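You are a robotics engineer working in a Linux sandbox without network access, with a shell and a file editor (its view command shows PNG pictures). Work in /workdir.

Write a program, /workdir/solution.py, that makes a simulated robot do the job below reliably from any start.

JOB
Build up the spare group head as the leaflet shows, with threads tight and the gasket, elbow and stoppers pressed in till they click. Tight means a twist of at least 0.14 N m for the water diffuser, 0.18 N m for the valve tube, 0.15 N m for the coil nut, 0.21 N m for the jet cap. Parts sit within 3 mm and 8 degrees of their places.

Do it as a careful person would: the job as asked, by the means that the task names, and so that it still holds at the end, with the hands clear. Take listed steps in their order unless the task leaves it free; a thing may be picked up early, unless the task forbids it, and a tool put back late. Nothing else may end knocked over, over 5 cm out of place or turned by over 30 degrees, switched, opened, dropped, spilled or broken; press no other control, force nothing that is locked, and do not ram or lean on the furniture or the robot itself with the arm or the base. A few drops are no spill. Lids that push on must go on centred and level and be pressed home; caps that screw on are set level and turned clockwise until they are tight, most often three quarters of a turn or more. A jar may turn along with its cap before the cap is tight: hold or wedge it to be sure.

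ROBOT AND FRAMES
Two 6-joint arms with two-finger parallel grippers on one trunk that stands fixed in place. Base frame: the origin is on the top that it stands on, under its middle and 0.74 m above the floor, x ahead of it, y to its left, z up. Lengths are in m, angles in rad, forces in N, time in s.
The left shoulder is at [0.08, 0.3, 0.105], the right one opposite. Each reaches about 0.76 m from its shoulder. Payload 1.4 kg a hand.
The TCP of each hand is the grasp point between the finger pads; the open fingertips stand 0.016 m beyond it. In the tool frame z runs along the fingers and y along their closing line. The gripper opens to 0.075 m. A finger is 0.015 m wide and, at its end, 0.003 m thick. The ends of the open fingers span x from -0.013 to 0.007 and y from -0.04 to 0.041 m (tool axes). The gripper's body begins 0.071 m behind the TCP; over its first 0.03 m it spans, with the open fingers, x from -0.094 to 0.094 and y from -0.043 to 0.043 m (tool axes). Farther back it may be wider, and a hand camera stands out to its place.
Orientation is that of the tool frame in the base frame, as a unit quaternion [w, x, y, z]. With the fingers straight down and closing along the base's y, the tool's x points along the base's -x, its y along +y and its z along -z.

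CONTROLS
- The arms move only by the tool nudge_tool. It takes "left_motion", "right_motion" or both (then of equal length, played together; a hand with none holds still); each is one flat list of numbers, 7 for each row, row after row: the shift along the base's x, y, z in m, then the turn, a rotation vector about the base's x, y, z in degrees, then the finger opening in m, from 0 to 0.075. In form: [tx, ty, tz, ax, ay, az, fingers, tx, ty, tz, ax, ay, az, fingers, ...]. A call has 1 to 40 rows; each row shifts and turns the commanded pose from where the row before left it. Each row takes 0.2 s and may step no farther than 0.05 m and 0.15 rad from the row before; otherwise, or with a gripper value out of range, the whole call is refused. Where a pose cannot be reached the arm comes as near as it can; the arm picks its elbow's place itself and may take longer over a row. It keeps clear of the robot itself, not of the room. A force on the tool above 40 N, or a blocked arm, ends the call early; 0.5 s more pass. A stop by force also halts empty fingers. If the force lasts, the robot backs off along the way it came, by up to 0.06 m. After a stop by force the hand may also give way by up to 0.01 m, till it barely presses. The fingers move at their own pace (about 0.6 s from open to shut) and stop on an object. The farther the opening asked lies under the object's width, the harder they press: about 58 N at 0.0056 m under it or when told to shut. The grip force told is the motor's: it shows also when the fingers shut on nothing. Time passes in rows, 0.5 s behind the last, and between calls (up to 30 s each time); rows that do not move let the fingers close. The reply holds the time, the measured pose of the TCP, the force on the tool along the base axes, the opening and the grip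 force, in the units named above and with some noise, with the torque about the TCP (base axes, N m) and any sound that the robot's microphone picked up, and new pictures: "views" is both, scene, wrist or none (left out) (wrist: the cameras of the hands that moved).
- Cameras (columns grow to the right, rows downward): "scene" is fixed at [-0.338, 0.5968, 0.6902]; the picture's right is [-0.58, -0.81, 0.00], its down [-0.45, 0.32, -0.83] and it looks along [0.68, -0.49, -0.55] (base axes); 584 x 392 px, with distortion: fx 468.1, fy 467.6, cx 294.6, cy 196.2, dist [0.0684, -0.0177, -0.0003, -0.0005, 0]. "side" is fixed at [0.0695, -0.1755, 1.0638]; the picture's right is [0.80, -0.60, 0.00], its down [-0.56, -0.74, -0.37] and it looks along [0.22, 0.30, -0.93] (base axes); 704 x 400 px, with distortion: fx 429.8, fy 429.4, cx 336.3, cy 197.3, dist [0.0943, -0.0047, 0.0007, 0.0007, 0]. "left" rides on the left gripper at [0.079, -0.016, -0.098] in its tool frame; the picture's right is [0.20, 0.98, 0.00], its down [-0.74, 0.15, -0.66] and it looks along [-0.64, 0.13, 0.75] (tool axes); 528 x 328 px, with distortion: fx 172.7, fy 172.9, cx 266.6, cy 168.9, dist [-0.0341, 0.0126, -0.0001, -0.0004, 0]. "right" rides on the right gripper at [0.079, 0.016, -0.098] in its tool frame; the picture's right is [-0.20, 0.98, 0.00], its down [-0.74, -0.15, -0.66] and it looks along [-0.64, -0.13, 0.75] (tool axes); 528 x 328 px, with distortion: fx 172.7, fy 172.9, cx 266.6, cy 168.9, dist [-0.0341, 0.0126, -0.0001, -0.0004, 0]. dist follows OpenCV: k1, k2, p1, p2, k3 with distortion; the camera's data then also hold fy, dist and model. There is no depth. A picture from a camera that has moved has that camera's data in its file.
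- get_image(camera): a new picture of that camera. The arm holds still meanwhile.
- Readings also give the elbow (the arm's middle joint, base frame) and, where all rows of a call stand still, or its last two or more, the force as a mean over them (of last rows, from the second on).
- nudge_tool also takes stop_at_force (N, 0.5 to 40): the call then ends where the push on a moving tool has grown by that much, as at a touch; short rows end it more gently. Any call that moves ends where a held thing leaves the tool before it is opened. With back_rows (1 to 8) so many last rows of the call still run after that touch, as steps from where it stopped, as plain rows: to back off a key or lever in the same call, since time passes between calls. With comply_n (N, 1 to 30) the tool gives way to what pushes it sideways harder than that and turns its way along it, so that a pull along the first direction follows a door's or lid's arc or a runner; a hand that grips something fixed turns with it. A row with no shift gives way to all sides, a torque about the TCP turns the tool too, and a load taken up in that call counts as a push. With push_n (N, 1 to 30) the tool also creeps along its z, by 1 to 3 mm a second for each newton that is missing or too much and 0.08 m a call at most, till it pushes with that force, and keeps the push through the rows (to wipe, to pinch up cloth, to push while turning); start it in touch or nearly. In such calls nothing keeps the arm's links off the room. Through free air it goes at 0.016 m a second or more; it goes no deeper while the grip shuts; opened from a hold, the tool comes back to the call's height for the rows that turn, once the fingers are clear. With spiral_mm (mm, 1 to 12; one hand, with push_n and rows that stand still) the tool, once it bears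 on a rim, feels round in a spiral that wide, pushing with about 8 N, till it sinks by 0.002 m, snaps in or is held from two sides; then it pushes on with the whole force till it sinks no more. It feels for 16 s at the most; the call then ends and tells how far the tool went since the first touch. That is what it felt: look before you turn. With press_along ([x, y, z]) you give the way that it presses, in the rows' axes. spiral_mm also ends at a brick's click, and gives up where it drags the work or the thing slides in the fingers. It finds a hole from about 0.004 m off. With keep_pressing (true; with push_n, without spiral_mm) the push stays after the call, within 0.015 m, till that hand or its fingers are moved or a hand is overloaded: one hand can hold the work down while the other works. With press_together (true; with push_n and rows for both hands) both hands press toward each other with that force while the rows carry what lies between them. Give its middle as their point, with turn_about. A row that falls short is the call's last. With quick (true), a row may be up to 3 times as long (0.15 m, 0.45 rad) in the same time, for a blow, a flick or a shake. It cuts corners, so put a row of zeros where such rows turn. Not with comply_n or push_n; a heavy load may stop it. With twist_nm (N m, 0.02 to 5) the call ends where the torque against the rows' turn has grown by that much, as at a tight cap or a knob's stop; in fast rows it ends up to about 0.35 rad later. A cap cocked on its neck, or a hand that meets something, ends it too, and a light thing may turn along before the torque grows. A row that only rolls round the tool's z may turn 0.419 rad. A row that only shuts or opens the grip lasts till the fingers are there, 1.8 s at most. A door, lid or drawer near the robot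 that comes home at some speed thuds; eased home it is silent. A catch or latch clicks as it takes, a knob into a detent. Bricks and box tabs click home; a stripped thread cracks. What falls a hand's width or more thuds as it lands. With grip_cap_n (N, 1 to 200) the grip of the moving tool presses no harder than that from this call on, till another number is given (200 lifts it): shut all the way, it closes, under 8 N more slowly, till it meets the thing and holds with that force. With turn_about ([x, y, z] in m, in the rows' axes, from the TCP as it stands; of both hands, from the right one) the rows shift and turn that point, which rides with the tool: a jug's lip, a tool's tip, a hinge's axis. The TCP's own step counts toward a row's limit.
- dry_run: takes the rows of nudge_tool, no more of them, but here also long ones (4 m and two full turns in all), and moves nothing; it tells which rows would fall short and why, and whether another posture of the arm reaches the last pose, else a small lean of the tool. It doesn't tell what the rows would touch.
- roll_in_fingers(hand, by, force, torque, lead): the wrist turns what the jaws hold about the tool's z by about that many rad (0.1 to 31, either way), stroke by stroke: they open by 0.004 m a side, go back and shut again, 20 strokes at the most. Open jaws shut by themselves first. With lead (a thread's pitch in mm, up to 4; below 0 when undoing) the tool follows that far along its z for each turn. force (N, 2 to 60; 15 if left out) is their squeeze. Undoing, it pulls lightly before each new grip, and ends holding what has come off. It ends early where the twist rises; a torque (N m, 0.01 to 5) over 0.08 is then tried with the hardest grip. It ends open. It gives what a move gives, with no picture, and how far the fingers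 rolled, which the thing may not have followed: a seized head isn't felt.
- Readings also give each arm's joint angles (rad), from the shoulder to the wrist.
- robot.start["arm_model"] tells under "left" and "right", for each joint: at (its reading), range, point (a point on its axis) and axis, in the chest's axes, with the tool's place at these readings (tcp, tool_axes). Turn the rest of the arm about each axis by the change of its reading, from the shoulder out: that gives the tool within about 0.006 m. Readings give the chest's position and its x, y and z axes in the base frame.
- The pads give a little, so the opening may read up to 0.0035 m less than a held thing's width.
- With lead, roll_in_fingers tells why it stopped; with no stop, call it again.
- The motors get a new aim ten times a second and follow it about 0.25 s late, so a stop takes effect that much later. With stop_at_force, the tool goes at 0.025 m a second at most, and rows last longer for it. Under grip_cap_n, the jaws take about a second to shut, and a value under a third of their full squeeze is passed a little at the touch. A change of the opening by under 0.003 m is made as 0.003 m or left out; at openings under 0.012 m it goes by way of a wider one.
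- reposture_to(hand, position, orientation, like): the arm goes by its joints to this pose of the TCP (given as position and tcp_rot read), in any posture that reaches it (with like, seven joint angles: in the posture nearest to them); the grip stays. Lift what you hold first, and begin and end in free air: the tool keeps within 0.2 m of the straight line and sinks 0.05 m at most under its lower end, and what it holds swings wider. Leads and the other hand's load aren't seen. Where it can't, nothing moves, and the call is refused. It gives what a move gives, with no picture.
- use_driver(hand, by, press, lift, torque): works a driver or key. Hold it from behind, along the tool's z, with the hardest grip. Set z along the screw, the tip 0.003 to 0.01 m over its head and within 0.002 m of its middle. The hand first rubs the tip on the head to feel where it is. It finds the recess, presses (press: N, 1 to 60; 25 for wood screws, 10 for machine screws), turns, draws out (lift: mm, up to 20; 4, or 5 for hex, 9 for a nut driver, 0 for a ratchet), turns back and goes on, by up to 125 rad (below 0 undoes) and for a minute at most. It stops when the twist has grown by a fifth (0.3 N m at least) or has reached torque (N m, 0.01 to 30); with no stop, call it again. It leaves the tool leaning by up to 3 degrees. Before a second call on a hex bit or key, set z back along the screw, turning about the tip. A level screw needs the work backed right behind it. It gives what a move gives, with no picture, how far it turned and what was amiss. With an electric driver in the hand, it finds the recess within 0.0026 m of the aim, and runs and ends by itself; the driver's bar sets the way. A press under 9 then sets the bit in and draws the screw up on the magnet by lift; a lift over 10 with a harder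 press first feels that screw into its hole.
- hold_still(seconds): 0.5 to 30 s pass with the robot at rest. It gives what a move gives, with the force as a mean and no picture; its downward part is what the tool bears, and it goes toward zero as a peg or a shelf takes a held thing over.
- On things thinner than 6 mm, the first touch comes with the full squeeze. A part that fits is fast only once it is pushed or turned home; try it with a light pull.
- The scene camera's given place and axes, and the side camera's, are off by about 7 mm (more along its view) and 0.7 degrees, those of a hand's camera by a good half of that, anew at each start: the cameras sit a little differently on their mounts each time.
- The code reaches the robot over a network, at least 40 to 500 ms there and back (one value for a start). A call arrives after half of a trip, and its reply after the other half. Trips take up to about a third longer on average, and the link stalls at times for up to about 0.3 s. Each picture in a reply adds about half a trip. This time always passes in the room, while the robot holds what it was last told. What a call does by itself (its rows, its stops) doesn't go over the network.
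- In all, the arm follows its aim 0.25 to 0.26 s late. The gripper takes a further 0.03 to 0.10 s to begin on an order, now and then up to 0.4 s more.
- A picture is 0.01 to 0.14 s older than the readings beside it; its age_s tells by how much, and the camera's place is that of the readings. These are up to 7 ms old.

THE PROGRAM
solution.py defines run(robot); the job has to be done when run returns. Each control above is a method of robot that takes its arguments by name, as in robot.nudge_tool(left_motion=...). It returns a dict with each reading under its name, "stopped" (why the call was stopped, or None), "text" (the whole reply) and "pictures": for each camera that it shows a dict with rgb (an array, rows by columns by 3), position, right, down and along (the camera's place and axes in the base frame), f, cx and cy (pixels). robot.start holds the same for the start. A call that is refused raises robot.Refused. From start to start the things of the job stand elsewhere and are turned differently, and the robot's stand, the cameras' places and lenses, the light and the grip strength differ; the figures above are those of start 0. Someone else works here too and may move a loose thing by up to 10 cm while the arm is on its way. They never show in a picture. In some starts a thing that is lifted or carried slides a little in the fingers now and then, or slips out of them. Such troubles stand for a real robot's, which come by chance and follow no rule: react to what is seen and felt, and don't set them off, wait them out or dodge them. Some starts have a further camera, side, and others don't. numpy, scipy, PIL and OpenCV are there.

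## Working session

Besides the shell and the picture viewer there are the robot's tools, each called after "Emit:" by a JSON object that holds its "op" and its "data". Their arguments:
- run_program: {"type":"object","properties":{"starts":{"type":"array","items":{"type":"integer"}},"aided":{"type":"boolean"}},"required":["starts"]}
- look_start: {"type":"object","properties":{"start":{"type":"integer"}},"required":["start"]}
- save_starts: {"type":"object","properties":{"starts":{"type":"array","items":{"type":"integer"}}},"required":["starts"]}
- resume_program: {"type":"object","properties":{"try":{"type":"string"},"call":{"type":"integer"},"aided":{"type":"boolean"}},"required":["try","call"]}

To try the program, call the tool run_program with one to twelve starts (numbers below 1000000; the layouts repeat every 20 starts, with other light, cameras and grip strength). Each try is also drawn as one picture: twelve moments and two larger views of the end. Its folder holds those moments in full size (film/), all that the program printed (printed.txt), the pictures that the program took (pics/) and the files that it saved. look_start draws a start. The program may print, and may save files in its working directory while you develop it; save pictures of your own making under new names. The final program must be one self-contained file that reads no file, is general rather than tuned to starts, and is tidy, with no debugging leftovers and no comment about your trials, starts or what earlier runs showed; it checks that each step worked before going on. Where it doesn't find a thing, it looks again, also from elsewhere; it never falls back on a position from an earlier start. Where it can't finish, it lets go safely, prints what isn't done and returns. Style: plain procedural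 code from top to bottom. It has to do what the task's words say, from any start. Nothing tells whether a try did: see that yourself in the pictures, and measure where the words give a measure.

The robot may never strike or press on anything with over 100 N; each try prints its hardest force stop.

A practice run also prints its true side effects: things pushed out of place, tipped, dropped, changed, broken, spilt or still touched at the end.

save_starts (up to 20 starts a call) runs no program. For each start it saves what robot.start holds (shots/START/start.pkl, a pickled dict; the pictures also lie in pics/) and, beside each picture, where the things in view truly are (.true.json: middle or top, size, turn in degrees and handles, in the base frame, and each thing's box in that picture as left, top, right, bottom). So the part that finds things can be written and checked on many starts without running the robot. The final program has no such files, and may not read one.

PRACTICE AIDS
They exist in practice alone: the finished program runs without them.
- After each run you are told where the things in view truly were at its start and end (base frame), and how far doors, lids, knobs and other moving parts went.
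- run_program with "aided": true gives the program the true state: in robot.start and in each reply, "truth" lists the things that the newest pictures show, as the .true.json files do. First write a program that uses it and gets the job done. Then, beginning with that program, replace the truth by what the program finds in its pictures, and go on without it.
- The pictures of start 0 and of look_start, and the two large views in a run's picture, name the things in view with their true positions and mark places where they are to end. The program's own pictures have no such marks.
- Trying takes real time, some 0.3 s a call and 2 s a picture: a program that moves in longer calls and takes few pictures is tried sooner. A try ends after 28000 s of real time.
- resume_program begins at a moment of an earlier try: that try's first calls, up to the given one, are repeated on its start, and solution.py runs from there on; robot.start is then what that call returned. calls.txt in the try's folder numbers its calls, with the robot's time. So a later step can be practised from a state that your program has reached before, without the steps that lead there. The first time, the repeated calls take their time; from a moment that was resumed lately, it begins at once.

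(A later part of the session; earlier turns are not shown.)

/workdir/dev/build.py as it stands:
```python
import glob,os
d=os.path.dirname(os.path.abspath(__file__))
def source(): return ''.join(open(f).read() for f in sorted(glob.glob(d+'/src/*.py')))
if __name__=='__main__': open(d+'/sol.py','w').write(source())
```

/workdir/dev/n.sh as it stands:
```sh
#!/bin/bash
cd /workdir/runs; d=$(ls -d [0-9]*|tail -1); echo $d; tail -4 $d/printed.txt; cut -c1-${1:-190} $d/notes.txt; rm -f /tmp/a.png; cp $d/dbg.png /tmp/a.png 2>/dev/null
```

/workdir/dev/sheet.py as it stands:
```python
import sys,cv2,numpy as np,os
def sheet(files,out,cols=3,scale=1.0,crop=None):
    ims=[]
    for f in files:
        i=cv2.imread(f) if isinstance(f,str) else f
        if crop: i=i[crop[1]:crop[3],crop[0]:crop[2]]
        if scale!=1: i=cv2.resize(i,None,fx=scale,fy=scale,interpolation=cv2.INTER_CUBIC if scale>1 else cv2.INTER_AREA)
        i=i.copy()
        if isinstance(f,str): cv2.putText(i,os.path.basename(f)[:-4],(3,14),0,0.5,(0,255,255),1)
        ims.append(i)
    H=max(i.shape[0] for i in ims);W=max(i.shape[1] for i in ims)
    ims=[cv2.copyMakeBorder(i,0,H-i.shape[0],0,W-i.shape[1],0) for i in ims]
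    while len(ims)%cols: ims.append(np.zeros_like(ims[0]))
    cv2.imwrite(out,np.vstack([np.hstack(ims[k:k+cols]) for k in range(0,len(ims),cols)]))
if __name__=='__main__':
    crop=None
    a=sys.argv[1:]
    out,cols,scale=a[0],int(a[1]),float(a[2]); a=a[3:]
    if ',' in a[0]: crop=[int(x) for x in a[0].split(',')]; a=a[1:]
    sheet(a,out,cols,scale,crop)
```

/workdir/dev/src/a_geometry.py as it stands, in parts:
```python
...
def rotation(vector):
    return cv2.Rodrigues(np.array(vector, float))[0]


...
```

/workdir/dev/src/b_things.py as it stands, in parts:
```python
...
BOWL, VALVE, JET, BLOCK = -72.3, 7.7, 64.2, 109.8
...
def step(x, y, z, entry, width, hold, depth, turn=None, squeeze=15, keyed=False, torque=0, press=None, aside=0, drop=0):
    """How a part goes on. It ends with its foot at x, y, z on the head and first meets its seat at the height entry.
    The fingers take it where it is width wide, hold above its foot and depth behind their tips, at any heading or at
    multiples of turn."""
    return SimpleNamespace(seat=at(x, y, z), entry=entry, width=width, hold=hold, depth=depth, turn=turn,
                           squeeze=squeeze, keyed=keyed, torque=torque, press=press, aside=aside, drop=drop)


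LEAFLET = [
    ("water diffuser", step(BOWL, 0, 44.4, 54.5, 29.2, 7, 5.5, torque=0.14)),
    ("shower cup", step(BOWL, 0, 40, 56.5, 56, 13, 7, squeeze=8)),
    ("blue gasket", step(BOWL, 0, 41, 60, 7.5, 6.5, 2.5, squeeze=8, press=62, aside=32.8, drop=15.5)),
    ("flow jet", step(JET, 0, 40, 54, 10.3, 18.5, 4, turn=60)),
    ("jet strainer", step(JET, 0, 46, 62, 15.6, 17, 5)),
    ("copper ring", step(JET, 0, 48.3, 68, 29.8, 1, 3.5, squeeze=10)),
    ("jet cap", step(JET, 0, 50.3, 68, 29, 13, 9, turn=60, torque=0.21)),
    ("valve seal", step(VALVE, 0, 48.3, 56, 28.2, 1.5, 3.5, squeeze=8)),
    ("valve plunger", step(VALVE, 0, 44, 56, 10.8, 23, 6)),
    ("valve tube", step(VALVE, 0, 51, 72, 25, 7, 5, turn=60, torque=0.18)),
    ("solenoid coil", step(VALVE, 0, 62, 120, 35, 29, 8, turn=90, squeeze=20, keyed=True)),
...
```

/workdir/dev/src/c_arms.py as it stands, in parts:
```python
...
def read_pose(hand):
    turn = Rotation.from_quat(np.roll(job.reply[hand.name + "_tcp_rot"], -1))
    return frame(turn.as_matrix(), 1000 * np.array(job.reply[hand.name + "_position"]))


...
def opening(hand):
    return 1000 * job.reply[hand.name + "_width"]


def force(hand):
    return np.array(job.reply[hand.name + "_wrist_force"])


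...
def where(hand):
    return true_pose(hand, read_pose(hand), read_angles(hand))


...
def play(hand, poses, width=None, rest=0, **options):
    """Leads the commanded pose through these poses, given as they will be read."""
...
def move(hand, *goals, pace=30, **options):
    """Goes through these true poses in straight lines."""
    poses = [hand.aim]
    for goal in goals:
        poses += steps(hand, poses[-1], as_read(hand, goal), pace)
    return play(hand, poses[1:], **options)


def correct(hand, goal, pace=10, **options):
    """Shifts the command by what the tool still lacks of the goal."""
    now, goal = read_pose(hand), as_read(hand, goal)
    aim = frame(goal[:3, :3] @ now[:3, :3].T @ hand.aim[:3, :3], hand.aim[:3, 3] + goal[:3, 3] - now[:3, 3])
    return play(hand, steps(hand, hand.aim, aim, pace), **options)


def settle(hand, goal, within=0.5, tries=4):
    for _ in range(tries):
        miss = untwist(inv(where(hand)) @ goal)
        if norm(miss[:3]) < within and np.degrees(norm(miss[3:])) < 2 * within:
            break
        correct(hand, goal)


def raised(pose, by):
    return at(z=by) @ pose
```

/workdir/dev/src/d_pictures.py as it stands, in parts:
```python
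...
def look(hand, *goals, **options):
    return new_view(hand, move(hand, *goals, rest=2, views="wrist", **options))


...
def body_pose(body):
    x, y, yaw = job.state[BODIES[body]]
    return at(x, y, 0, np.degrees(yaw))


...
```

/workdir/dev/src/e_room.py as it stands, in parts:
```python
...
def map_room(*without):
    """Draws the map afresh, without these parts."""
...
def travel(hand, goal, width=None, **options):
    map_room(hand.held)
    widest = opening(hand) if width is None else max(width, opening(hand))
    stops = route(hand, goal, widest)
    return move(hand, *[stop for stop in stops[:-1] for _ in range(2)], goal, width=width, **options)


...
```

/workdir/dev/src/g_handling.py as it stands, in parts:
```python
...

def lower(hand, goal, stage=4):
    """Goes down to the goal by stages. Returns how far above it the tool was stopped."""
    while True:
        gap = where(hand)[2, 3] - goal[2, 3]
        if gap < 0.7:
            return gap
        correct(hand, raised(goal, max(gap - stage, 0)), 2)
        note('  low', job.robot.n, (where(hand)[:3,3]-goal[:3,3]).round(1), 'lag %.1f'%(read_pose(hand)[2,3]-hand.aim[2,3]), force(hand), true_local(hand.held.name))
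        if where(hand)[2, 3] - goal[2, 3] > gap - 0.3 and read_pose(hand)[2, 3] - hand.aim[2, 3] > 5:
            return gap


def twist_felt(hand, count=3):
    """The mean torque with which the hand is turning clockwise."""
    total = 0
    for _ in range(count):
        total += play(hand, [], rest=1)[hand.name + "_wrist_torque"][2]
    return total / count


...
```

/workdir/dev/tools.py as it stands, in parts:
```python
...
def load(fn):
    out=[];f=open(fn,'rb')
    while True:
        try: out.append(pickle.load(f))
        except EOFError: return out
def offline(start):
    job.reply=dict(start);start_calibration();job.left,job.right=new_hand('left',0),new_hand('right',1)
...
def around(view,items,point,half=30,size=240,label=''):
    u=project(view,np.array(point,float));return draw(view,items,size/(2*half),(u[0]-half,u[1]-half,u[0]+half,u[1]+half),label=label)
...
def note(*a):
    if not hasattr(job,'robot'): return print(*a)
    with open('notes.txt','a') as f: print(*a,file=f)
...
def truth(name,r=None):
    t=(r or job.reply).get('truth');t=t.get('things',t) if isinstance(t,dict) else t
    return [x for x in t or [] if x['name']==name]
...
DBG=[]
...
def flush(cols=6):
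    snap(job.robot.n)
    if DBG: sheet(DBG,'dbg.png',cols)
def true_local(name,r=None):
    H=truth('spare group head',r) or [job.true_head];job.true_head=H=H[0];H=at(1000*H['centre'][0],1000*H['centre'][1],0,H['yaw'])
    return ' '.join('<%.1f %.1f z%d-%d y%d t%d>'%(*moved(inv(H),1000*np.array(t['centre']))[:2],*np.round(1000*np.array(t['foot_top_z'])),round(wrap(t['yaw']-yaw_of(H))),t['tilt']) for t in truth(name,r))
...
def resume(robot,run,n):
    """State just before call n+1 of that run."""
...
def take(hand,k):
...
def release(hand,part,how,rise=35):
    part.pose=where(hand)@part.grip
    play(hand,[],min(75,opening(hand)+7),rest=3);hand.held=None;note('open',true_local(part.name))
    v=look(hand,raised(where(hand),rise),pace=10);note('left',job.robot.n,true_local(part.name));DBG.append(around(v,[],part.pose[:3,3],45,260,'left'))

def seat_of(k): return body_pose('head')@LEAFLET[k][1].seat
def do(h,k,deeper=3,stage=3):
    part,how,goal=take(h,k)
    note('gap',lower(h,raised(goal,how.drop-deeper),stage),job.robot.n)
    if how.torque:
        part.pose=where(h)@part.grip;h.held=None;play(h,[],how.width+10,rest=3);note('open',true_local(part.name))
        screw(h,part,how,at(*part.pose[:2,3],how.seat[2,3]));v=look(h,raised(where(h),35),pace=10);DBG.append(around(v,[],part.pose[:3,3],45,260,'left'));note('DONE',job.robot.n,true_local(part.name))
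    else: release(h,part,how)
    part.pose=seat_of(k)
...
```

View /tmp/a.png

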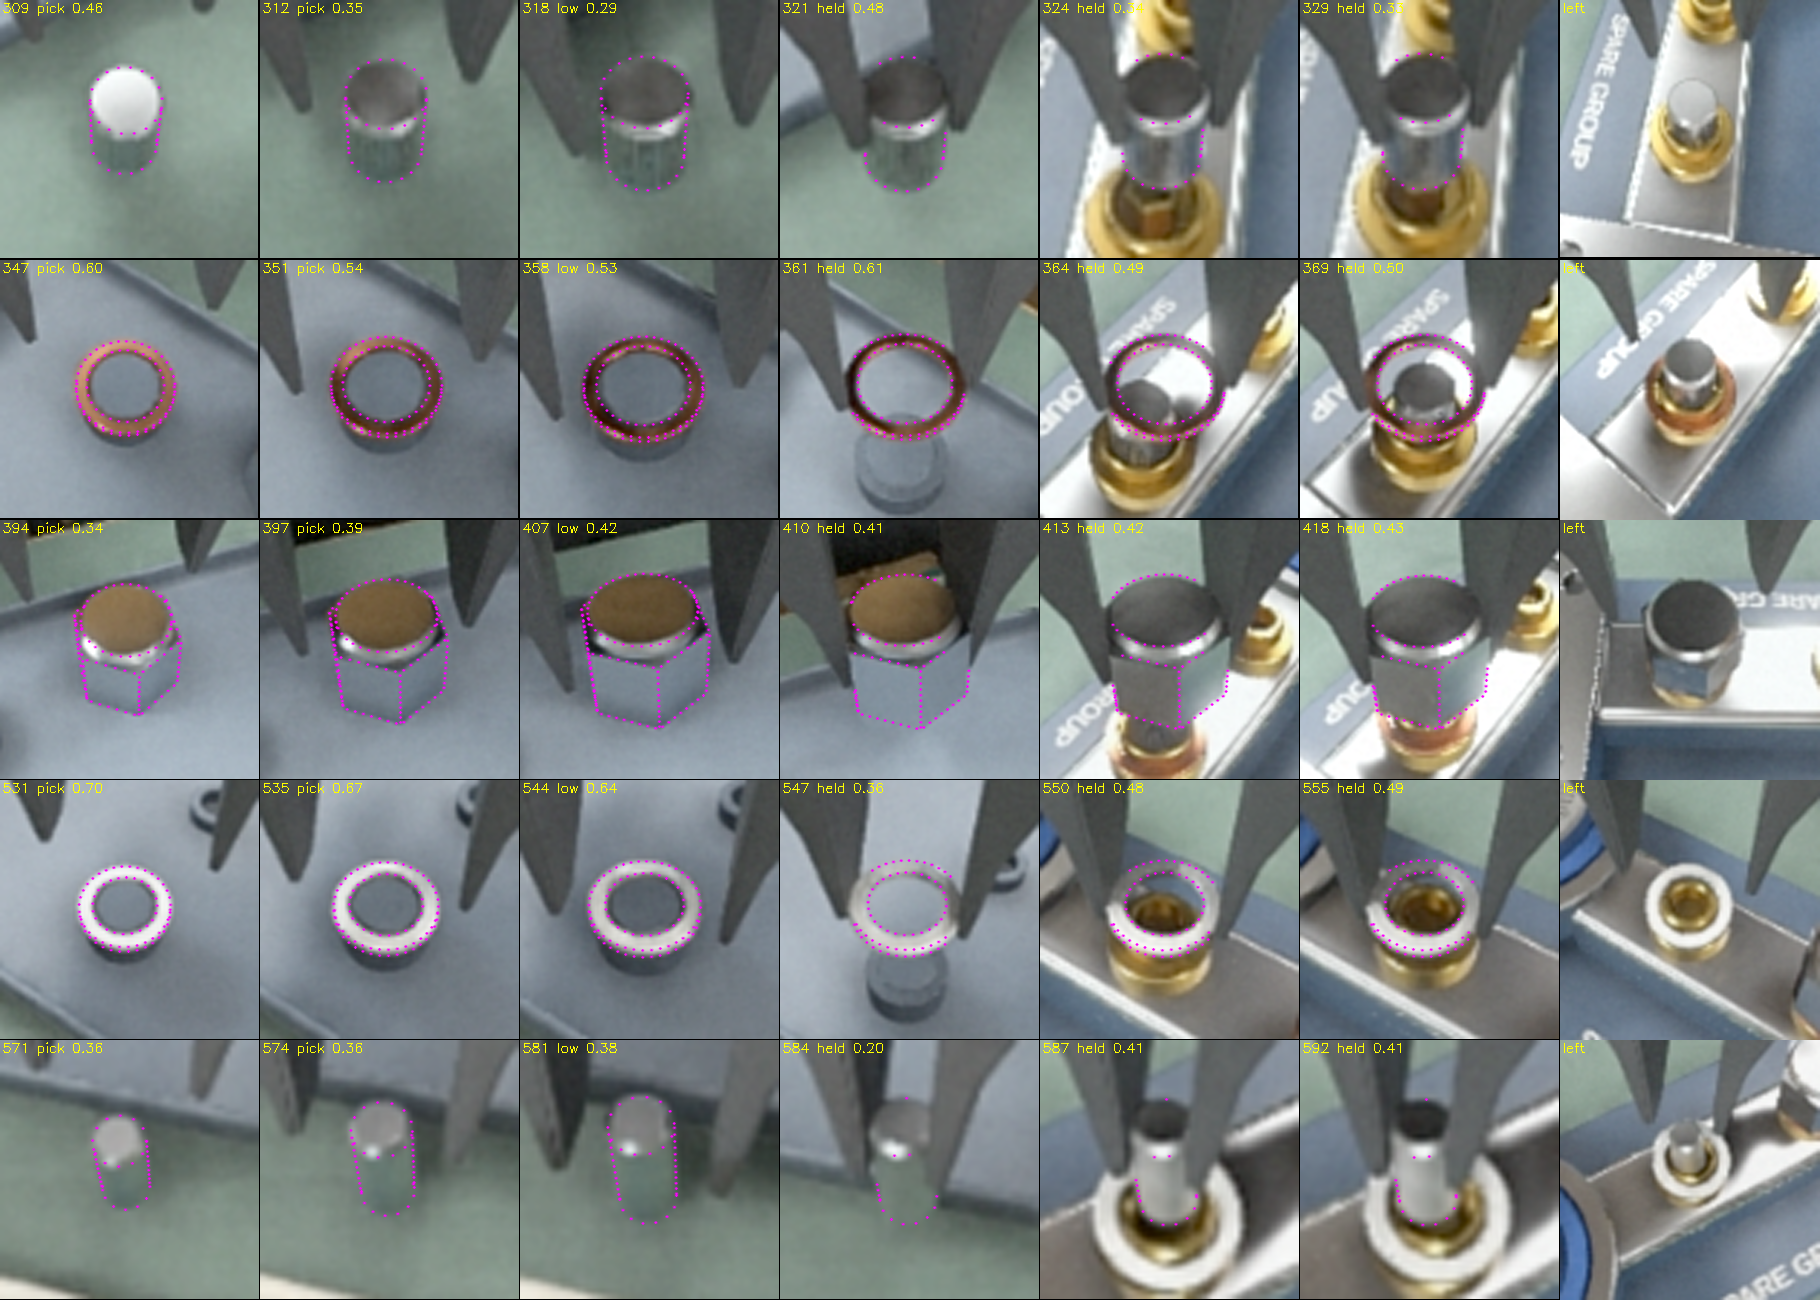

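```bash
cd /workdir; python - <<'E'
import re
p='dev/src/b_things.py';s=open(p).read()
s=s.replace('step(BOWL, 0, 44.4, 54.5, 29.2','step(BOWL, 0, 44.4, 54.5, 29.2')
s=s.replace('step(JET, 0, 46, 62, 15.6','step(JET, 0, 48, 62, 15.6').replace('step(JET, 0, 48.3, 68, 29.8','step(JET, 0, 48.3, 70, 29.8').replace('step(JET, 0, 50.3, 68, 29,','step(JET, 0, 50.3, 70, 29,')
s=s.replace('step(VALVE, 0, 44, 56, 10.8','step(VALVE, 0, 48, 56, 10.8').replace('step(VALVE, 0, 51, 72, 25','step(VALVE, 0, 51, 76, 25')
open(p,'w').write(s)
E
cat > solution.py <<'E'
import sys; sys.path.insert(0,'/workdir/dev')
from tools import *
def wiggle(hand,goal,radius,stage=4,n=10):
    for _ in range(8):
        gap=where(hand)[2,3]-goal[2,3]
        if gap<0.7: return gap
        a=hand.aim;d=min(stage,gap+.5)
        poses=[at(*(radius*np.sin(np.pi*(k+1)/(n+1))**.5*rotation([0,0,k*1.26])[:2,0]),-d*(k+1)/n)@a for k in range(n)]+[raised(a,-d)]
        play(hand,poses)
        note('  wig', job.robot.n, (where(hand)[:3,3]-goal[:3,3]).round(1), 'lag %.1f'%(read_pose(hand)[2,3]-hand.aim[2,3]), force(hand), true_local(hand.held.name))
        if read_pose(hand)[2,3]-hand.aim[2,3]>8: return gap
def run(robot):
    L,R=resume(robot,23,559)
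    try:
        part=L.held;how=LEAFLET[7][1];top=where(L);goal=raised(top,-10.7)
        for off,cap in (((0,0),8),((1.5,0),8),((0,1.5),8),((-1.5,0),20),((0,-1.2),20),((0,2.8),20)):
            play(L,[],0,rest=3,grip_cap_n=cap)
            settle(L,at(*off)@top,0.5);note('try',off,cap,opening(L),true_local(part.name))
            wiggle(L,at(*off)@goal,2.5)
            move(L,raised(top,2),pace=3)
    finally: flush(7)
E
```

```text
(no output)
```

Emit:
{"op": "resume_program", "data": {"try": "023_start0", "call": 559, "aided": true}}

```text
start 0: the program ran to its end; ended at 850 s after 60 calls; force stops 0; side effects: group seal is still touched; picture: runs/024_start0/film.png
truly, at the start (base frame, m): spare group head middle [0.276, 0.053, 0.028], turned -164.0 degrees; shower cup middle [0.253, 0.437, 0.016], turned -90.0 degrees; valve seal middle [0.243, 0.36, 0.02], turned -90.0 degrees; valve plunger middle [0.298, 0.504, 0.014], turned 43.0 degrees; solenoid coil middle [0.354, 0.325, 0.024], turned -90.0 degrees; coil washer middle [0.246, -0.117, 0.019], turned -90.0 degrees; flow jet middle [0.286, -0.18, 0.017], turned 25.0 degrees; jet strainer middle [0.315, -0.344, 0.011], turned 28.0 degrees; copper ring middle [0.356, -0.18, 0.019], turned -90.0 degrees; water diffuser middle [0.246, 0.303, 0.012], turned -90.0 degrees; blue gasket middle [0.343, 0.433, 0.01], turned -90.0 degrees; valve tube middle [0.301, 0.3, 0.041], turned -90.0 degrees; coil nut middle [0.301, -0.117, 0.011], turned -90.0 degrees; drain elbow middle [0.358, -0.117, 0.017], turned -90.0 degrees; jet cap middle [0.365, -0.236, 0.019], turned 144.0 degrees; red stopper middle [0.272, -0.241, 0.016], turned -131.0 degrees
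truly, at the end (base frame, m): spare group head middle [0.276, 0.053, 0.028], turned -164.0 degrees; shower cup middle [0.345, 0.073, 0.05], turned -123.0 degrees; valve seal middle [0.268, 0.052, 0.07], turned -158.0 degrees; valve plunger middle [0.298, 0.504, 0.014], turned 43.0 degrees; solenoid coil middle [0.354, 0.325, 0.024], turned -90.0 degrees; coil washer middle [0.246, -0.117, 0.019], turned -90.0 degrees; jet strainer middle [0.214, 0.035, 0.059], turned -1.0 degrees; copper ring middle [0.214, 0.036, 0.049], turned -73.0 degrees; blue gasket middle [0.345, 0.073, 0.046], turned -122.0 degrees; valve tube middle [0.301, 0.3, 0.041], turned -90.0 degrees; coil nut middle [0.301, -0.117, 0.011], turned -90.0 degrees; drain elbow middle [0.358, -0.117, 0.017], turned -90.0 degrees; jet cap middle [0.215, 0.035, 0.063], turned -149.0 degrees; red stopper middle [0.272, -0.241, 0.016], turned -131.0 degrees; red stopper middle [0.25, -0.343, 0.01], turned -20.0 degrees; red napkin middle [0.264, -0.483, 0.018], its own corners [[0.197, -0.4, 0.005], [0.176, -0.56, 0.005], [0.356, -0.544, 0.005], [0.324, -0.399, 0.005]], 33% lying open
```

```bash
cd /workdir; dev/n.sh
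```

```text
024_start0
try (0, 0) 8 26.8 <8.0 -1.2 z60-64 y1 t1>
  wig 561 [-0.8 -0.2  6.5] lag 1.9 [0.6 0.5 0.1] <9.2 -0.6 z56-60 y8 t1>
  wig 562 [-1.3 -0.2  5.8] lag 5.2 [-0.2 -1.6  2.5] <10.2 -0.8 z55-59 y8 t2>
  wig 563 [-1.6  0.4  4.1] lag 7.4 [-0.3  0.2  3.6] <10.2 -0.8 z53-60 y7 t6>
  wig 564 [-1.8  0.2  0.3] lag 7.6 [ 0.9 -2.   4.3] <10.2 -0.8 z46-63 y8 t20>
try (1.5, 0) 8 26.5 <6.3 0.3 z55-72 y8 t20>
  wig 571 [-0.5  0.9  6.7] lag 1.3 [0.5 0.1 1.5] <7.0 -1.0 z53-69 y8 t19>
  wig 572 [-0.2  0.9  6.4] lag 5.0 [ 0.9 -1.1  3. ] <6.0 -0.7 z53-68 y8 t18>
  wig 573 [0.2 0.7 4.9] lag 7.5 [-0.2  0.5  3.8] <6.0 -0.7 z54-66 y7 t13>
  wig 574 [0.3 0.5 2.6] lag 9.2 [ 0.6 -1.2  4.3] <6.0 -0.7 z55-62 y6 t6>
try (0, 1.5) 8 26.599999999999998 <6.7 -1.9 z65-71 y6 t6>
  wig 581 [ 1.6 -1.1  8.8] lag 1.7 [ 0.3 -0.9 -0.1] <6.0 -0.7 z61-68 y6 t6>
  wig 582 [ 1.6 -0.6  4.4] lag 1.3 [0.2 0.2 0.3] <6.0 -0.7 z57-63 y6 t6>
  wig 583 [ 2.  -1.3  3.1] lag 4.0 [ 0.2 -1.8  0.2] <6.0 -0.7 z56-62 y6 t6>
  wig 584 [ 1.7 -1.2  2.6] lag 7.1 [ 0.3 -1.   3.6] <6.0 -0.7 z55-62 y6 t6>
  wig 585 [ 1.8 -1.6  1.9] lag 9.6 [ 0.3 -1.1  5.6] <6.0 -0.7 z56-61 y5 t4>
try (-1.5, 0) 20 26.5 <9.9 -1.8 z62-68 y5 t4>
  wig 592 [-0.9 -0.4  6.4] lag 0.8 [-0.2  0.  -0.1] <9.9 -1.8 z60-65 y5 t4>
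  wig 593 [-1.4 -0.1  2.7] lag 1.1 [-0.4 -0.1 -1. ] <9.9 -1.8 z56-62 y5 t4>
  wig 594 [-0.3 -0.6  1.4] lag 3.0 [-0.2  0.   0.6] <10.2 -0.8 z55-60 y5 t4>
  wig 595 [-0.2 -1.   0.9] lag 4.4 [0.  0.  3.2] <9.2 -0.6 z55-60 y5 t4>
  wig 596 [-0.5 -0.9  0.7] lag 5.7 [-0.9  0.   2.1] <10.2 -0.8 z55-60 y5 t4>
  wig 597 [-0.5 -0.7  0.8] lag 6.9 [-0.9  1.7  1. ] <10.2 -0.8 z54-60 y5 t4>
  wig 598 [-0.9 -1.2  0.6] lag 8.0 [ 0.  -0.5  3.5] <10.2 -0.8 z55-60 y5 t4>
try (0, -1.2) 20 26.5 <7.6 1.0 z62-68 y5 t4>
  wig 605 [0.4 1.6 3.8] lag 0.8 [-0.5 -0.5  0.9] <7.0 -1.0 z57-63 y5 t4>
  wig 606 [0.4 0.5 1.1] lag 2.1 [ 0.3 -0.5 -0.1] <7.3 -0.0 z55-60 y5 t4>
  wig 607 [ 0.1  0.3 -0. ] lag 2.6 [ 0.1 -0.8  3.1] <7.3 -0.0 z54-59 y5 t4>
try (0, 2.8) 20 26.5 <7.8 -5.4 z63-69 y5 t4>
  wig 614 [1.6 2.  8.1] lag 2.5 [ 0.1 -0.7  0.2] <4.9 -4.5 z61-67 y6 t4>
  wig 615 [1.  3.3 3. ] lag 1.4 [ 1.2 -1.2 -0.1] <5.6 -5.8 z56-62 y5 t4>
  wig 616 [1.3 1.4 2.1] lag 3.9 [-0.1 -0.2  2. ] <5.9 -4.8 z56-61 y6 t4>
  wig 617 [1.1 1.4 1.9] lag 6.3 [-1.1  0.5  2.3] <5.9 -4.8 z56-61 y5 t4>
  wig 618 [1.1 1.3 1.8] lag 8.6 [-0.5  0.   4.3] <5.9 -4.8 z56-61 y5 t4>
```

```bash
cd /workdir; cat > solution.py <<'E'
import sys; sys.path.insert(0,'/workdir/dev')
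from tools import *
def run(robot):
    L,R=resume(robot,23,559)
    try:
        part=L.held;how=LEAFLET[7][1];top=where(L);goal=raised(top,-10.7)
        for off,cap,push,sp in (((0,0),40,3,3),((1.5,0),40,3,3),((0,1.5),40,6,3),((-1.5,0),40,6,4),((0,-1.5),200,3,4),((0,2.8),200,6,4)):
            play(L,[],0,rest=3,grip_cap_n=cap)
            settle(L,at(*off,-3)@top,0.5);note('try',off,cap,push,sp,opening(L),true_local(part.name),job.reply['clock'])
            play(L,[],rest=2,push_n=push,spiral_mm=sp,press_along=[0,0,-1])
            note('  after', job.robot.n, (where(L)[:3,3]-goal[:3,3]).round(1), force(L), true_local(part.name),job.reply['clock'])
            move(L,raised(where(L),10),pace=3);move(L,raised(top,2),pace=3)
    finally: flush(7)
E
```

```text
(no output)
```

Emit:
{"op": "resume_program", "data": {"try": "023_start0", "call": 559, "aided": true}}

```text
start 0: the program ran to its end; ended at 884 s after 48 calls; force stops 0; side effects: group seal is still touched; picture: runs/025_start0/film.png
truly, at the start (base frame, m): spare group head middle [0.276, 0.053, 0.028], turned -164.0 degrees; shower cup middle [0.253, 0.437, 0.016], turned -90.0 degrees; valve seal middle [0.243, 0.36, 0.02], turned -90.0 degrees; valve plunger middle [0.298, 0.504, 0.014], turned 43.0 degrees; solenoid coil middle [0.354, 0.325, 0.024], turned -90.0 degrees; coil washer middle [0.246, -0.117, 0.019], turned -90.0 degrees; flow jet middle [0.286, -0.18, 0.017], turned 25.0 degrees; jet strainer middle [0.315, -0.344, 0.011], turned 28.0 degrees; copper ring middle [0.356, -0.18, 0.019], turned -90.0 degrees; water diffuser middle [0.246, 0.303, 0.012], turned -90.0 degrees; blue gasket middle [0.343, 0.433, 0.01], turned -90.0 degrees; valve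 tube middle [0.301, 0.3, 0.041], turned -90.0 degrees; coil nut middle [0.301, -0.117, 0.011], turned -90.0 degrees; drain elbow middle [0.358, -0.117, 0.017], turned -90.0 degrees; jet cap middle [0.365, -0.236, 0.019], turned 144.0 degrees; red stopper middle [0.272, -0.241, 0.016], turned -131.0 degrees
truly, at the end (base frame, m): spare group head middle [0.276, 0.053, 0.028], turned -164.0 degrees; shower cup middle [0.345, 0.073, 0.05], turned -123.0 degrees; valve seal middle [0.269, 0.051, 0.051], turned -160.0 degrees; valve plunger middle [0.298, 0.504, 0.014], turned 43.0 degrees; solenoid coil middle [0.354, 0.325, 0.024], turned -90.0 degrees; coil washer middle [0.246, -0.117, 0.019], turned -90.0 degrees; copper ring middle [0.214, 0.036, 0.049], turned -73.0 degrees; blue gasket middle [0.345, 0.073, 0.046], turned -122.0 degrees; valve tube middle [0.301, 0.3, 0.041], turned -90.0 degrees; coil nut middle [0.301, -0.117, 0.011], turned -90.0 degrees; drain elbow middle [0.358, -0.117, 0.017], turned -90.0 degrees; jet cap middle [0.215, 0.035, 0.063], turned -149.0 degrees; red stopper middle [0.272, -0.241, 0.016], turned -131.0 degrees; red stopper middle [0.25, -0.343, 0.01], turned -20.0 degrees; red napkin middle [0.264, -0.483, 0.018], its own corners [[0.197, -0.4, 0.005], [0.176, -0.56, 0.005], [0.356, -0.544, 0.005], [0.324, -0.399, 0.005]], 33% lying open; linen basket middle [0.266, -0.485, 0.018], turned -90.0 degrees
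```

```bash
cd /workdir; dev/n.sh 400
```

```text
025_start0
try (0, 0) 40 3 3 26.4 <8.0 -1.2 z57-61 y1 t1> 740.7
  #565 nudge_tool: the left tool went since the first touch: [-0.0009, -0.0001, -0.0026]
  after 565 [ 0.2 -1.8  3.1] [ 1.7 -0.6  5.4] <7.6 1.0 z53-57 y2 t3> 758.1
try (1.5, 0) 40 3 3 26.3 <7.6 1.0 z53-57 y2 t3> 764.8
  #573 nudge_tool: the left tool went since the first touch: [-0.0001, 0.0, -0.0008]
  after 573 [ 0.6 -1.3  2. ] [-1.4  1.5  0.8] <7.6 1.0 z52-56 y3 t2> 782.8
try (0, 1.5) 40 6 3 26.200000000000003 <7.6 1.0 z52-56 y3 t2> 789.5
  #581 nudge_tool: the left tool went since the first touch: [0.0001, 0.0003, -0.0026]
  after 581 [ 1.4 -0.4 -0.8] [-1.5  0.7  6.1] <7.3 -0.0 z50-54 y3 t2> 807.9
try (-1.5, 0) 40 6 4 26.200000000000003 <7.3 -0.0 z51-55 y4 t3> 814.7
  #589 nudge_tool: the left tool went since the first touch: [0.0004, -0.0001, -0.0027]
  after 589 [ 0.2 -1.2 -0.9] [ 0.1 -0.5  6.5] <7.3 -0.0 z50-53 y5 t1> 832.9
try (0, -1.5) 200 3 4 26.0 <7.3 -0.0 z51-56 y4 t3> 839.6
  #597 nudge_tool: the left tool went since the first touch: [0.0002, 0.0, -0.0017]
  after 597 [ 2.  -1.  -0.3] [-1.7  1.3  5.9] <7.3 -0.0 z50-54 y4 t2> 857.4
try (0, 2.8) 200 6 4 26.0 <7.3 -0.0 z51-55 y4 t2> 864.1
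  #605 nudge_tool: the left tool went since the first touch: [0.0003, 0.0001, -0.0021]
  after 605 [ 2.4 -0.4 -1.2] [-2.  -0.9  6. ] <7.3 -0.0 z50-53 y4 t1> 882.1
```

```bash
cd /workdir; cat > dev/lg.py <<'E'
import sys; sys.path.insert(0,'/workdir/dev')
from tools import *
run=glob.glob('/workdir/runs/%03d_*'%int(sys.argv[1]))[0];h=sys.argv[2];a,b=int(sys.argv[3]),int(sys.argv[4]);name=sys.argv[5] if len(sys.argv)>5 else None
offline(pickle.load(open('/workdir/shots/0/start.pkl','rb')))
for n,nm,kw,r in load(run+'/log.pkl'):
    job.reply={**job.reply,**r}
    if truth('spare group head'): job.true_head=truth('spare group head')[0]
    if a<=n<=b:
        m=np.reshape(kw.get(h+'_motion',np.zeros(7)),(-1,7))
        print(n,'%.1f'%r['clock'],len(m),(1000*m[:,:3].sum(0)).round(1),'w%.0f'%(1000*m[-1,6]),'->',(1000*np.array(r[h+'_position'])).round(1),np.array(r[h+'_wrist_force']),'%.1f'%(1000*r[h+'_width']),true_local(name) if name else '',r['stopped'] or '')
E
python dev/lg.py 25 left 560 582 "valve seal"
```

```text
560 737.5 3 [0. 0. 0.] w0 -> [267.6  53.4  76.3] [-0.2 -1.1  0. ] 26.4 <8.0 -1.2 z59-63 y1 t1> 
561 738.3 1 [ 0.4 -0.1 -2.1] w0 -> [268.2  53.4  75.3] [-0.3 -0.3  0.4] 26.4 <8.0 -1.2 z59-62 y1 t1> 
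562 739.1 1 [-0.2 -0.1 -1.1] w0 -> [267.1  53.2  73.8] [ 0.2 -1.6  0.3] 26.4 <8.0 -1.2 z57-61 y1 t1> 
563 739.9 1 [0.9 0.1 0.4] w0 -> [267.5  53.6  73.9] [-0.2  1.  -0.3] 26.4 <8.0 -1.2 z57-61 y1 t1> 
564 740.7 1 [ 0.5 -0.3  0.3] w0 -> [267.5  52.7  74.1] [ 0.   1.8 -0.2] 26.4 <8.0 -1.2 z57-61 y1 t1> 
565 758.1 2 [0. 0. 0.] w0 -> [268.3  51.4  69.6] [ 1.7 -0.6  5.4] 26.3 <7.6 1.0 z53-57 y2 t3> 
566 759.5 4 [-0.1  0.1 10. ] w0 -> [267.5  52.   70.2] [-0.3  1.1 -4.3] 26.3 <7.6 1.0 z53-57 y2 t3> 
567 760.3 1 [-0.2  1.8 -0.4] w0 -> [268.5  52.7  69.7] [-0.9  3.  -2.3] 26.3 <7.6 1.0 z53-57 y2 t3> 
568 761.5 3 [0. 0. 0.] w0 -> [268.5  52.5  69.8] [ 0.8 -0.3 -1.7] 26.3 <7.6 1.0 z53-57 y2 t3> 
569 762.3 1 [1.  0.8 4.4] w0 -> [268.7  53.   70.2] [ 0.7  0.  -3.4] 26.3 <7.6 1.0 z53-57 y2 t3> 
570 763.1 1 [0.8 0.3 4. ] w0 -> [268.5  53.3  70.5] [ 0.1  0.1 -5.7] 26.3 <7.6 1.0 z53-57 y2 t3> 
571 764.0 1 [ 1.  -0.   3.7] w0 -> [268.9  53.5  70.8] [-2.5 -0.6 -9.9] 26.3 <7.6 1.0 z53-57 y2 t3> 
572 764.8 1 [ 0.6 -0.2  3.4] w0 -> [268.9  53.5  71. ] [ 0.1 -0.2 -9. ] 26.3 <7.6 1.0 z53-57 y2 t3> 
573 782.8 2 [0. 0. 0.] w0 -> [268.7  51.8  68.5] [-1.4  1.5  0.8] 26.2 <7.6 1.0 z52-56 y3 t2> 
574 784.2 4 [-0.1  0.1 10. ] w0 -> [268.2  52.5  69.1] [-1.3  0.6 -3.1] 26.2 <7.6 1.0 z52-56 y3 t2> 
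575 785.1 2 [-0.7  1.4  0.7] w0 -> [268.4  52.8  69.3] [ 0.8  0.2 -2. ] 26.2 <7.6 1.0 z52-56 y3 t2> 
576 786.3 3 [0. 0. 0.] w0 -> [268.1  52.5  69.3] [-0.2  1.  -2.7] 26.2 <7.6 1.0 z52-56 y3 t2> 
577 787.1 1 [-0.1  2.3  4.9] w0 -> [268.9  53.4  69.6] [ 0.8 -1.3 -4.6] 26.2 <7.6 1.0 z52-56 y3 t2> 
578 787.9 1 [-0.9  1.4  4.6] w0 -> [268.4  53.1  69.9] [ 0.2 -1.1 -5.6] 26.2 <7.6 1.0 z52-56 y3 t2> 
579 788.7 1 [-0.4  1.7  4.3] w0 -> [268.5  53.4  70.3] [ 0.6 -1.9 -7.9] 26.2 <7.6 1.0 z52-56 y3 t2> 
580 789.5 1 [-0.5  1.4  3.9] w0 -> [268.3  53.3  70.6] [  0.5  -1.4 -10.4] 26.2 <7.6 1.0 z52-56 y3 t2> 
581 807.9 2 [0. 0. 0.] w0 -> [269.5  52.8  65.6] [-1.5  0.7  6.1] 26.2 <7.3 -0.0 z50-54 y3 t2> 
582 809.3 4 [-0.1  0.1 10. ] w0 -> [269.6  53.   66.1] [-2.2 -0.5  1.8] 26.2 <7.3 -0.0 z50-54 y3 t3> 
```

```bash
cd /workdir; cat > solution.py <<'E'
import sys; sys.path.insert(0,'/workdir/dev')
from tools import *
def run(robot):
    L,R=resume(robot,25,565)
    try:
        part=L.held;how=LEAFLET[7][1];top=where(L);L.aim=read_pose(L)
        c=seat_of(7)[:3,3]
        def pic(tag):
            v=look(L);note(tag,job.robot.n,where(L)[:3,3].round(1),force(L),opening(L),true_local(part.name));DBG.append(around(v,[],c,28,420,tag));DBG.append(around(v,[(HEAD,body_pose('head'))],c,28,420,tag))
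        play(L,[raised(L.aim,5)]);pic('held')
        play(L,[],34,rest=3);pic('open')
        move(L,raised(top,20));pic('up')
        settle(L,raised(top,-4));play(L,[],0,rest=5,grip_cap_n=15);pic('regrip')
        for k in range(4):
            play(L,[raised(L.aim,4)]);note('pull',where(L)[:3,3].round(1),force(L),true_local(part.name))
        pic('pulled')
    finally: flush(4)
E
```

```text
(no output)
```

Emit:
{"op": "resume_program", "data": {"try": "025_start0", "call": 565, "aided": true}}

```text
start 0: the program ran to its end; ended at 775 s after 16 calls; force stops 0; side effects: group seal is still touched; picture: runs/026_start0/film.png
truly, at the start (base frame, m): spare group head middle [0.276, 0.053, 0.028], turned -164.0 degrees; shower cup middle [0.253, 0.437, 0.016], turned -90.0 degrees; valve seal middle [0.243, 0.36, 0.02], turned -90.0 degrees; valve plunger middle [0.298, 0.504, 0.014], turned 43.0 degrees; solenoid coil middle [0.354, 0.325, 0.024], turned -90.0 degrees; coil washer middle [0.246, -0.117, 0.019], turned -90.0 degrees; flow jet middle [0.286, -0.18, 0.017], turned 25.0 degrees; jet strainer middle [0.315, -0.344, 0.011], turned 28.0 degrees; copper ring middle [0.356, -0.18, 0.019], turned -90.0 degrees; water diffuser middle [0.246, 0.303, 0.012], turned -90.0 degrees; blue gasket middle [0.343, 0.433, 0.01], turned -90.0 degrees; valve tube middle [0.301, 0.3, 0.041], turned -90.0 degrees; coil nut middle [0.301, -0.117, 0.011], turned -90.0 degrees; drain elbow middle [0.358, -0.117, 0.017], turned -90.0 degrees; jet cap middle [0.365, -0.236, 0.019], turned 144.0 degrees; red stopper middle [0.272, -0.241, 0.016], turned -131.0 degrees
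truly, at the end (base frame, m): spare group head middle [0.276, 0.053, 0.028], turned -164.0 degrees; shower cup middle [0.345, 0.073, 0.05], turned -123.0 degrees; valve seal middle [0.269, 0.05, 0.055], turned -162.0 degrees; valve plunger middle [0.298, 0.504, 0.014], turned 43.0 degrees; solenoid coil middle [0.354, 0.325, 0.024], turned -90.0 degrees; coil washer middle [0.246, -0.117, 0.019], turned -90.0 degrees; copper ring middle [0.214, 0.036, 0.049], turned -73.0 degrees; blue gasket middle [0.345, 0.073, 0.046], turned -122.0 degrees; valve tube middle [0.301, 0.3, 0.041], turned -90.0 degrees; coil nut middle [0.301, -0.117, 0.011], turned -90.0 degrees; drain elbow middle [0.358, -0.117, 0.017], turned -90.0 degrees; jet cap middle [0.215, 0.035, 0.063], turned -149.0 degrees; red stopper middle [0.272, -0.241, 0.016], turned -131.0 degrees; red stopper middle [0.25, -0.343, 0.01], turned -20.0 degrees; red napkin middle [0.264, -0.483, 0.018], its own corners [[0.197, -0.4, 0.005], [0.176, -0.56, 0.005], [0.356, -0.544, 0.005], [0.324, -0.399, 0.005]], 33% lying open; linen basket middle [0.266, -0.485, 0.018], turned -90.0 degrees
```

```bash
cd /workdir; dev/n.sh 400
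```

```text
026_start0
held 567 [269.5  50.   66.6] [ 0.7 -0.4  1.7] 26.3 <7.6 1.0 z53-57 y2 t3>
open 569 [269.   50.2  64.5] [-0.9  0.1 -0.1] 34.3 <7.6 1.0 z53-57 y2 t3>
up 571 [267.5  51.3  75. ] [ 0.5  0.1 -1. ] 34.3 <7.6 1.0 z53-57 y2 t3>
regrip 576 [269.7  49.6  61.2] [ 1.  -0.8  0.4] 27.799999999999997 <7.6 1.0 z53-57 y2 t3>
pull [269.8  50.1  62.6] [0.1 0.4 0.6] <7.6 1.0 z53-57 y2 t3>
pull [269.4  50.4  63.6] [ 0.6 -0.9 -1.3] <7.6 1.0 z53-57 y2 t2>
pull [268.9  50.9  63.9] [-0.8  0.8 -6.7] <7.6 1.0 z53-57 y2 t2>
pull [268.9  51.2  63.8] [-0.9  1.5 -8.9] <7.6 1.0 z53-57 y2 t2>
pulled 581 [268.9  51.2  63.8] [-0.8  1.2 -8. ] 26.599999999999998 <7.6 1.0 z53-57 y2 t2>
```

View /tmp/a.png

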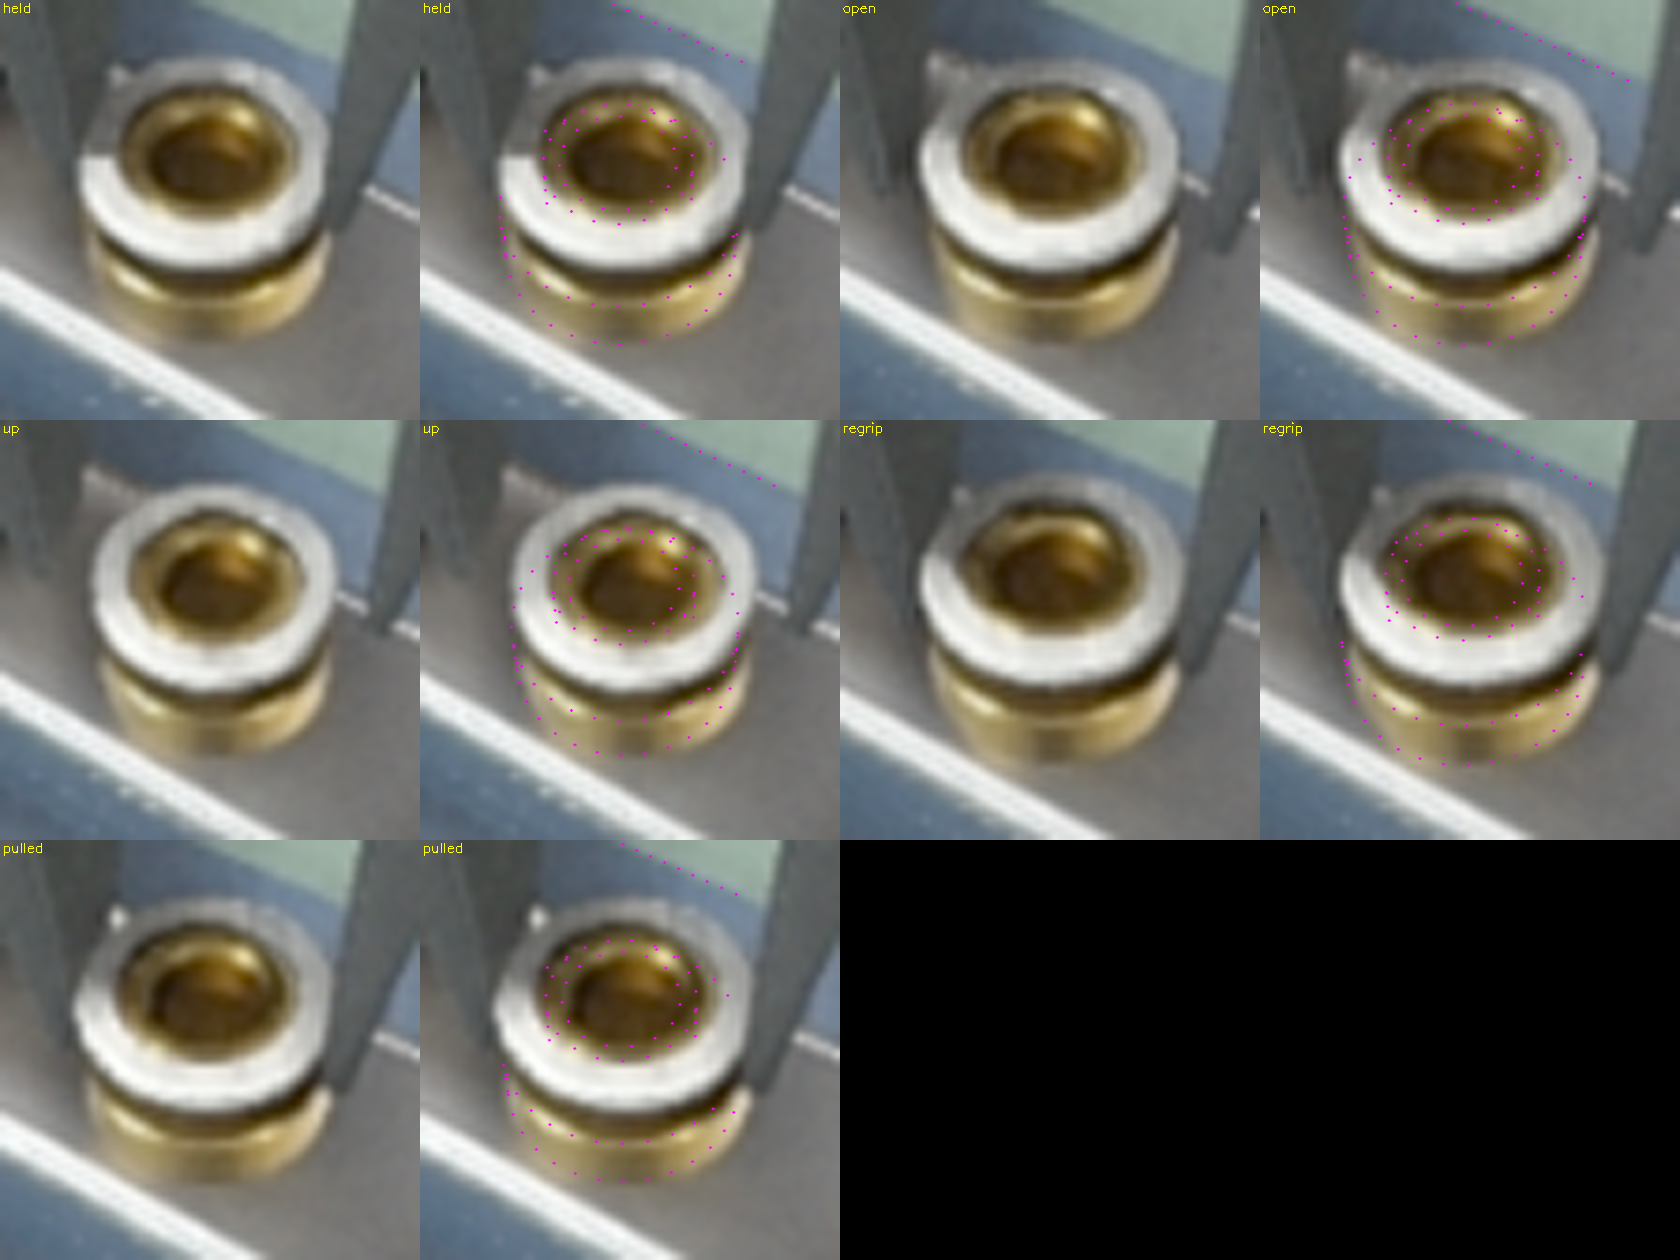

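```bash
cd /workdir; python - <<'E'
p='dev/src/g_handling.py';s=open(p).read()
a=s.index('def lower(');b=s.index('def twist_felt')
s=s[:a]+'''def lag(hand):
    return read_pose(hand)[2, 3] - hand.aim[2, 3]


def lower(hand, goal, stage=4):
    """Goes down to the goal by stages. Returns how far above it the tool was stopped."""
    slack = lag(hand)
    while True:
        gap = where(hand)[2, 3] - goal[2, 3]
        if gap < 0.7 or lag(hand) - slack > 6:
            return gap
        correct(hand, raised(goal, max(gap - stage, 0)), 2)
        note('  low', job.robot.n, (where(hand)[:3,3]-goal[:3,3]).round(1), 'lag %.1f'%(lag(hand)-slack), force(hand), true_local(hand.held.name))


def feel_in(hand, goal, push):
    play(hand, [], rest=2, push_n=push, spiral_mm=3, press_along=[0, 0, -1])
    note('  felt', job.robot.n, (where(hand)[:3,3]-goal[:3,3]).round(1), force(hand), true_local(hand.held.name), job.reply['clock'])
    return where(hand)[2, 3] - goal[2, 3]


'''+s[b:]
open(p,'w').write(s)
p='dev/src/e_room.py';s=open(p).read()
s=s.replace('''    map_room(hand.held)
    widest''','''    map_room(hand.held)
    hand.aim = read_pose(hand)
    widest''')
open(p,'w').write(s)
E
cat > solution.py <<'E'
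import sys; sys.path.insert(0,'/workdir/dev')
from tools import *
def run(robot):
    L,R=resume(robot,25,565)
    try:
        part=L.held;how=LEAFLET[7][1];L.aim=read_pose(L);goal=raised(where(L),-5)
        for k in range(5):
            play(L,[raised(L.aim,-3)]);note('push',where(L)[:3,3].round(1),force(L),true_local(part.name))
        play(L,[raised(L.aim,18)]);release(L,part,how);part.pose=seat_of(7)
        do(L,8,2)
        part,how,goal=take(L,9);note('gap',lower(L,raised(goal,0),4),job.robot.n)
    finally: flush(7)
E
```

```text
(no output)
```

Emit:
{"op": "resume_program", "data": {"try": "025_start0", "call": 565, "aided": true}}

```text
start 0: the program ran to its end; ended at 848 s after 74 calls; force stops 0; side effects: group tube is still touched; picture: runs/027_start0/film.png
truly, at the start (base frame, m): spare group head middle [0.276, 0.053, 0.028], turned -164.0 degrees; shower cup middle [0.253, 0.437, 0.016], turned -90.0 degrees; valve seal middle [0.243, 0.36, 0.02], turned -90.0 degrees; valve plunger middle [0.298, 0.504, 0.014], turned 43.0 degrees; solenoid coil middle [0.354, 0.325, 0.024], turned -90.0 degrees; coil washer middle [0.246, -0.117, 0.019], turned -90.0 degrees; flow jet middle [0.286, -0.18, 0.017], turned 25.0 degrees; jet strainer middle [0.315, -0.344, 0.011], turned 28.0 degrees; copper ring middle [0.356, -0.18, 0.019], turned -90.0 degrees; water diffuser middle [0.246, 0.303, 0.012], turned -90.0 degrees; blue gasket middle [0.343, 0.433, 0.01], turned -90.0 degrees; valve tube middle [0.301, 0.3, 0.041], turned -90.0 degrees; coil nut middle [0.301, -0.117, 0.011], turned -90.0 degrees; drain elbow middle [0.358, -0.117, 0.017], turned -90.0 degrees; jet cap middle [0.365, -0.236, 0.019], turned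 144.0 degrees; red stopper middle [0.272, -0.241, 0.016], turned -131.0 degrees
truly, at the end (base frame, m): spare group head middle [0.276, 0.053, 0.028], turned -164.0 degrees; shower cup middle [0.345, 0.073, 0.05], turned -123.0 degrees; valve seal middle [0.269, 0.05, 0.054], turned -162.0 degrees; valve plunger middle [0.268, 0.051, 0.062], turned 17.0 degrees; solenoid coil middle [0.354, 0.325, 0.024], turned -90.0 degrees; coil washer middle [0.246, -0.117, 0.019], turned -90.0 degrees; copper ring middle [0.214, 0.036, 0.049], turned -73.0 degrees; blue gasket middle [0.345, 0.073, 0.046], turned -122.0 degrees; valve tube middle [0.268, 0.051, 0.09], turned -129.0 degrees; coil nut middle [0.301, -0.117, 0.011], turned -90.0 degrees; drain elbow middle [0.358, -0.117, 0.017], turned -90.0 degrees; jet cap middle [0.215, 0.035, 0.063], turned -149.0 degrees; red stopper middle [0.272, -0.241, 0.016], turned -131.0 degrees; red stopper middle [0.25, -0.343, 0.01], turned -20.0 degrees; red napkin middle [0.264, -0.483, 0.018], its own corners [[0.197, -0.4, 0.005], [0.176, -0.56, 0.005], [0.356, -0.544, 0.005], [0.324, -0.399, 0.005]], 33% lying open; linen basket middle [0.266, -0.485, 0.018], turned -90.0 degrees
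```

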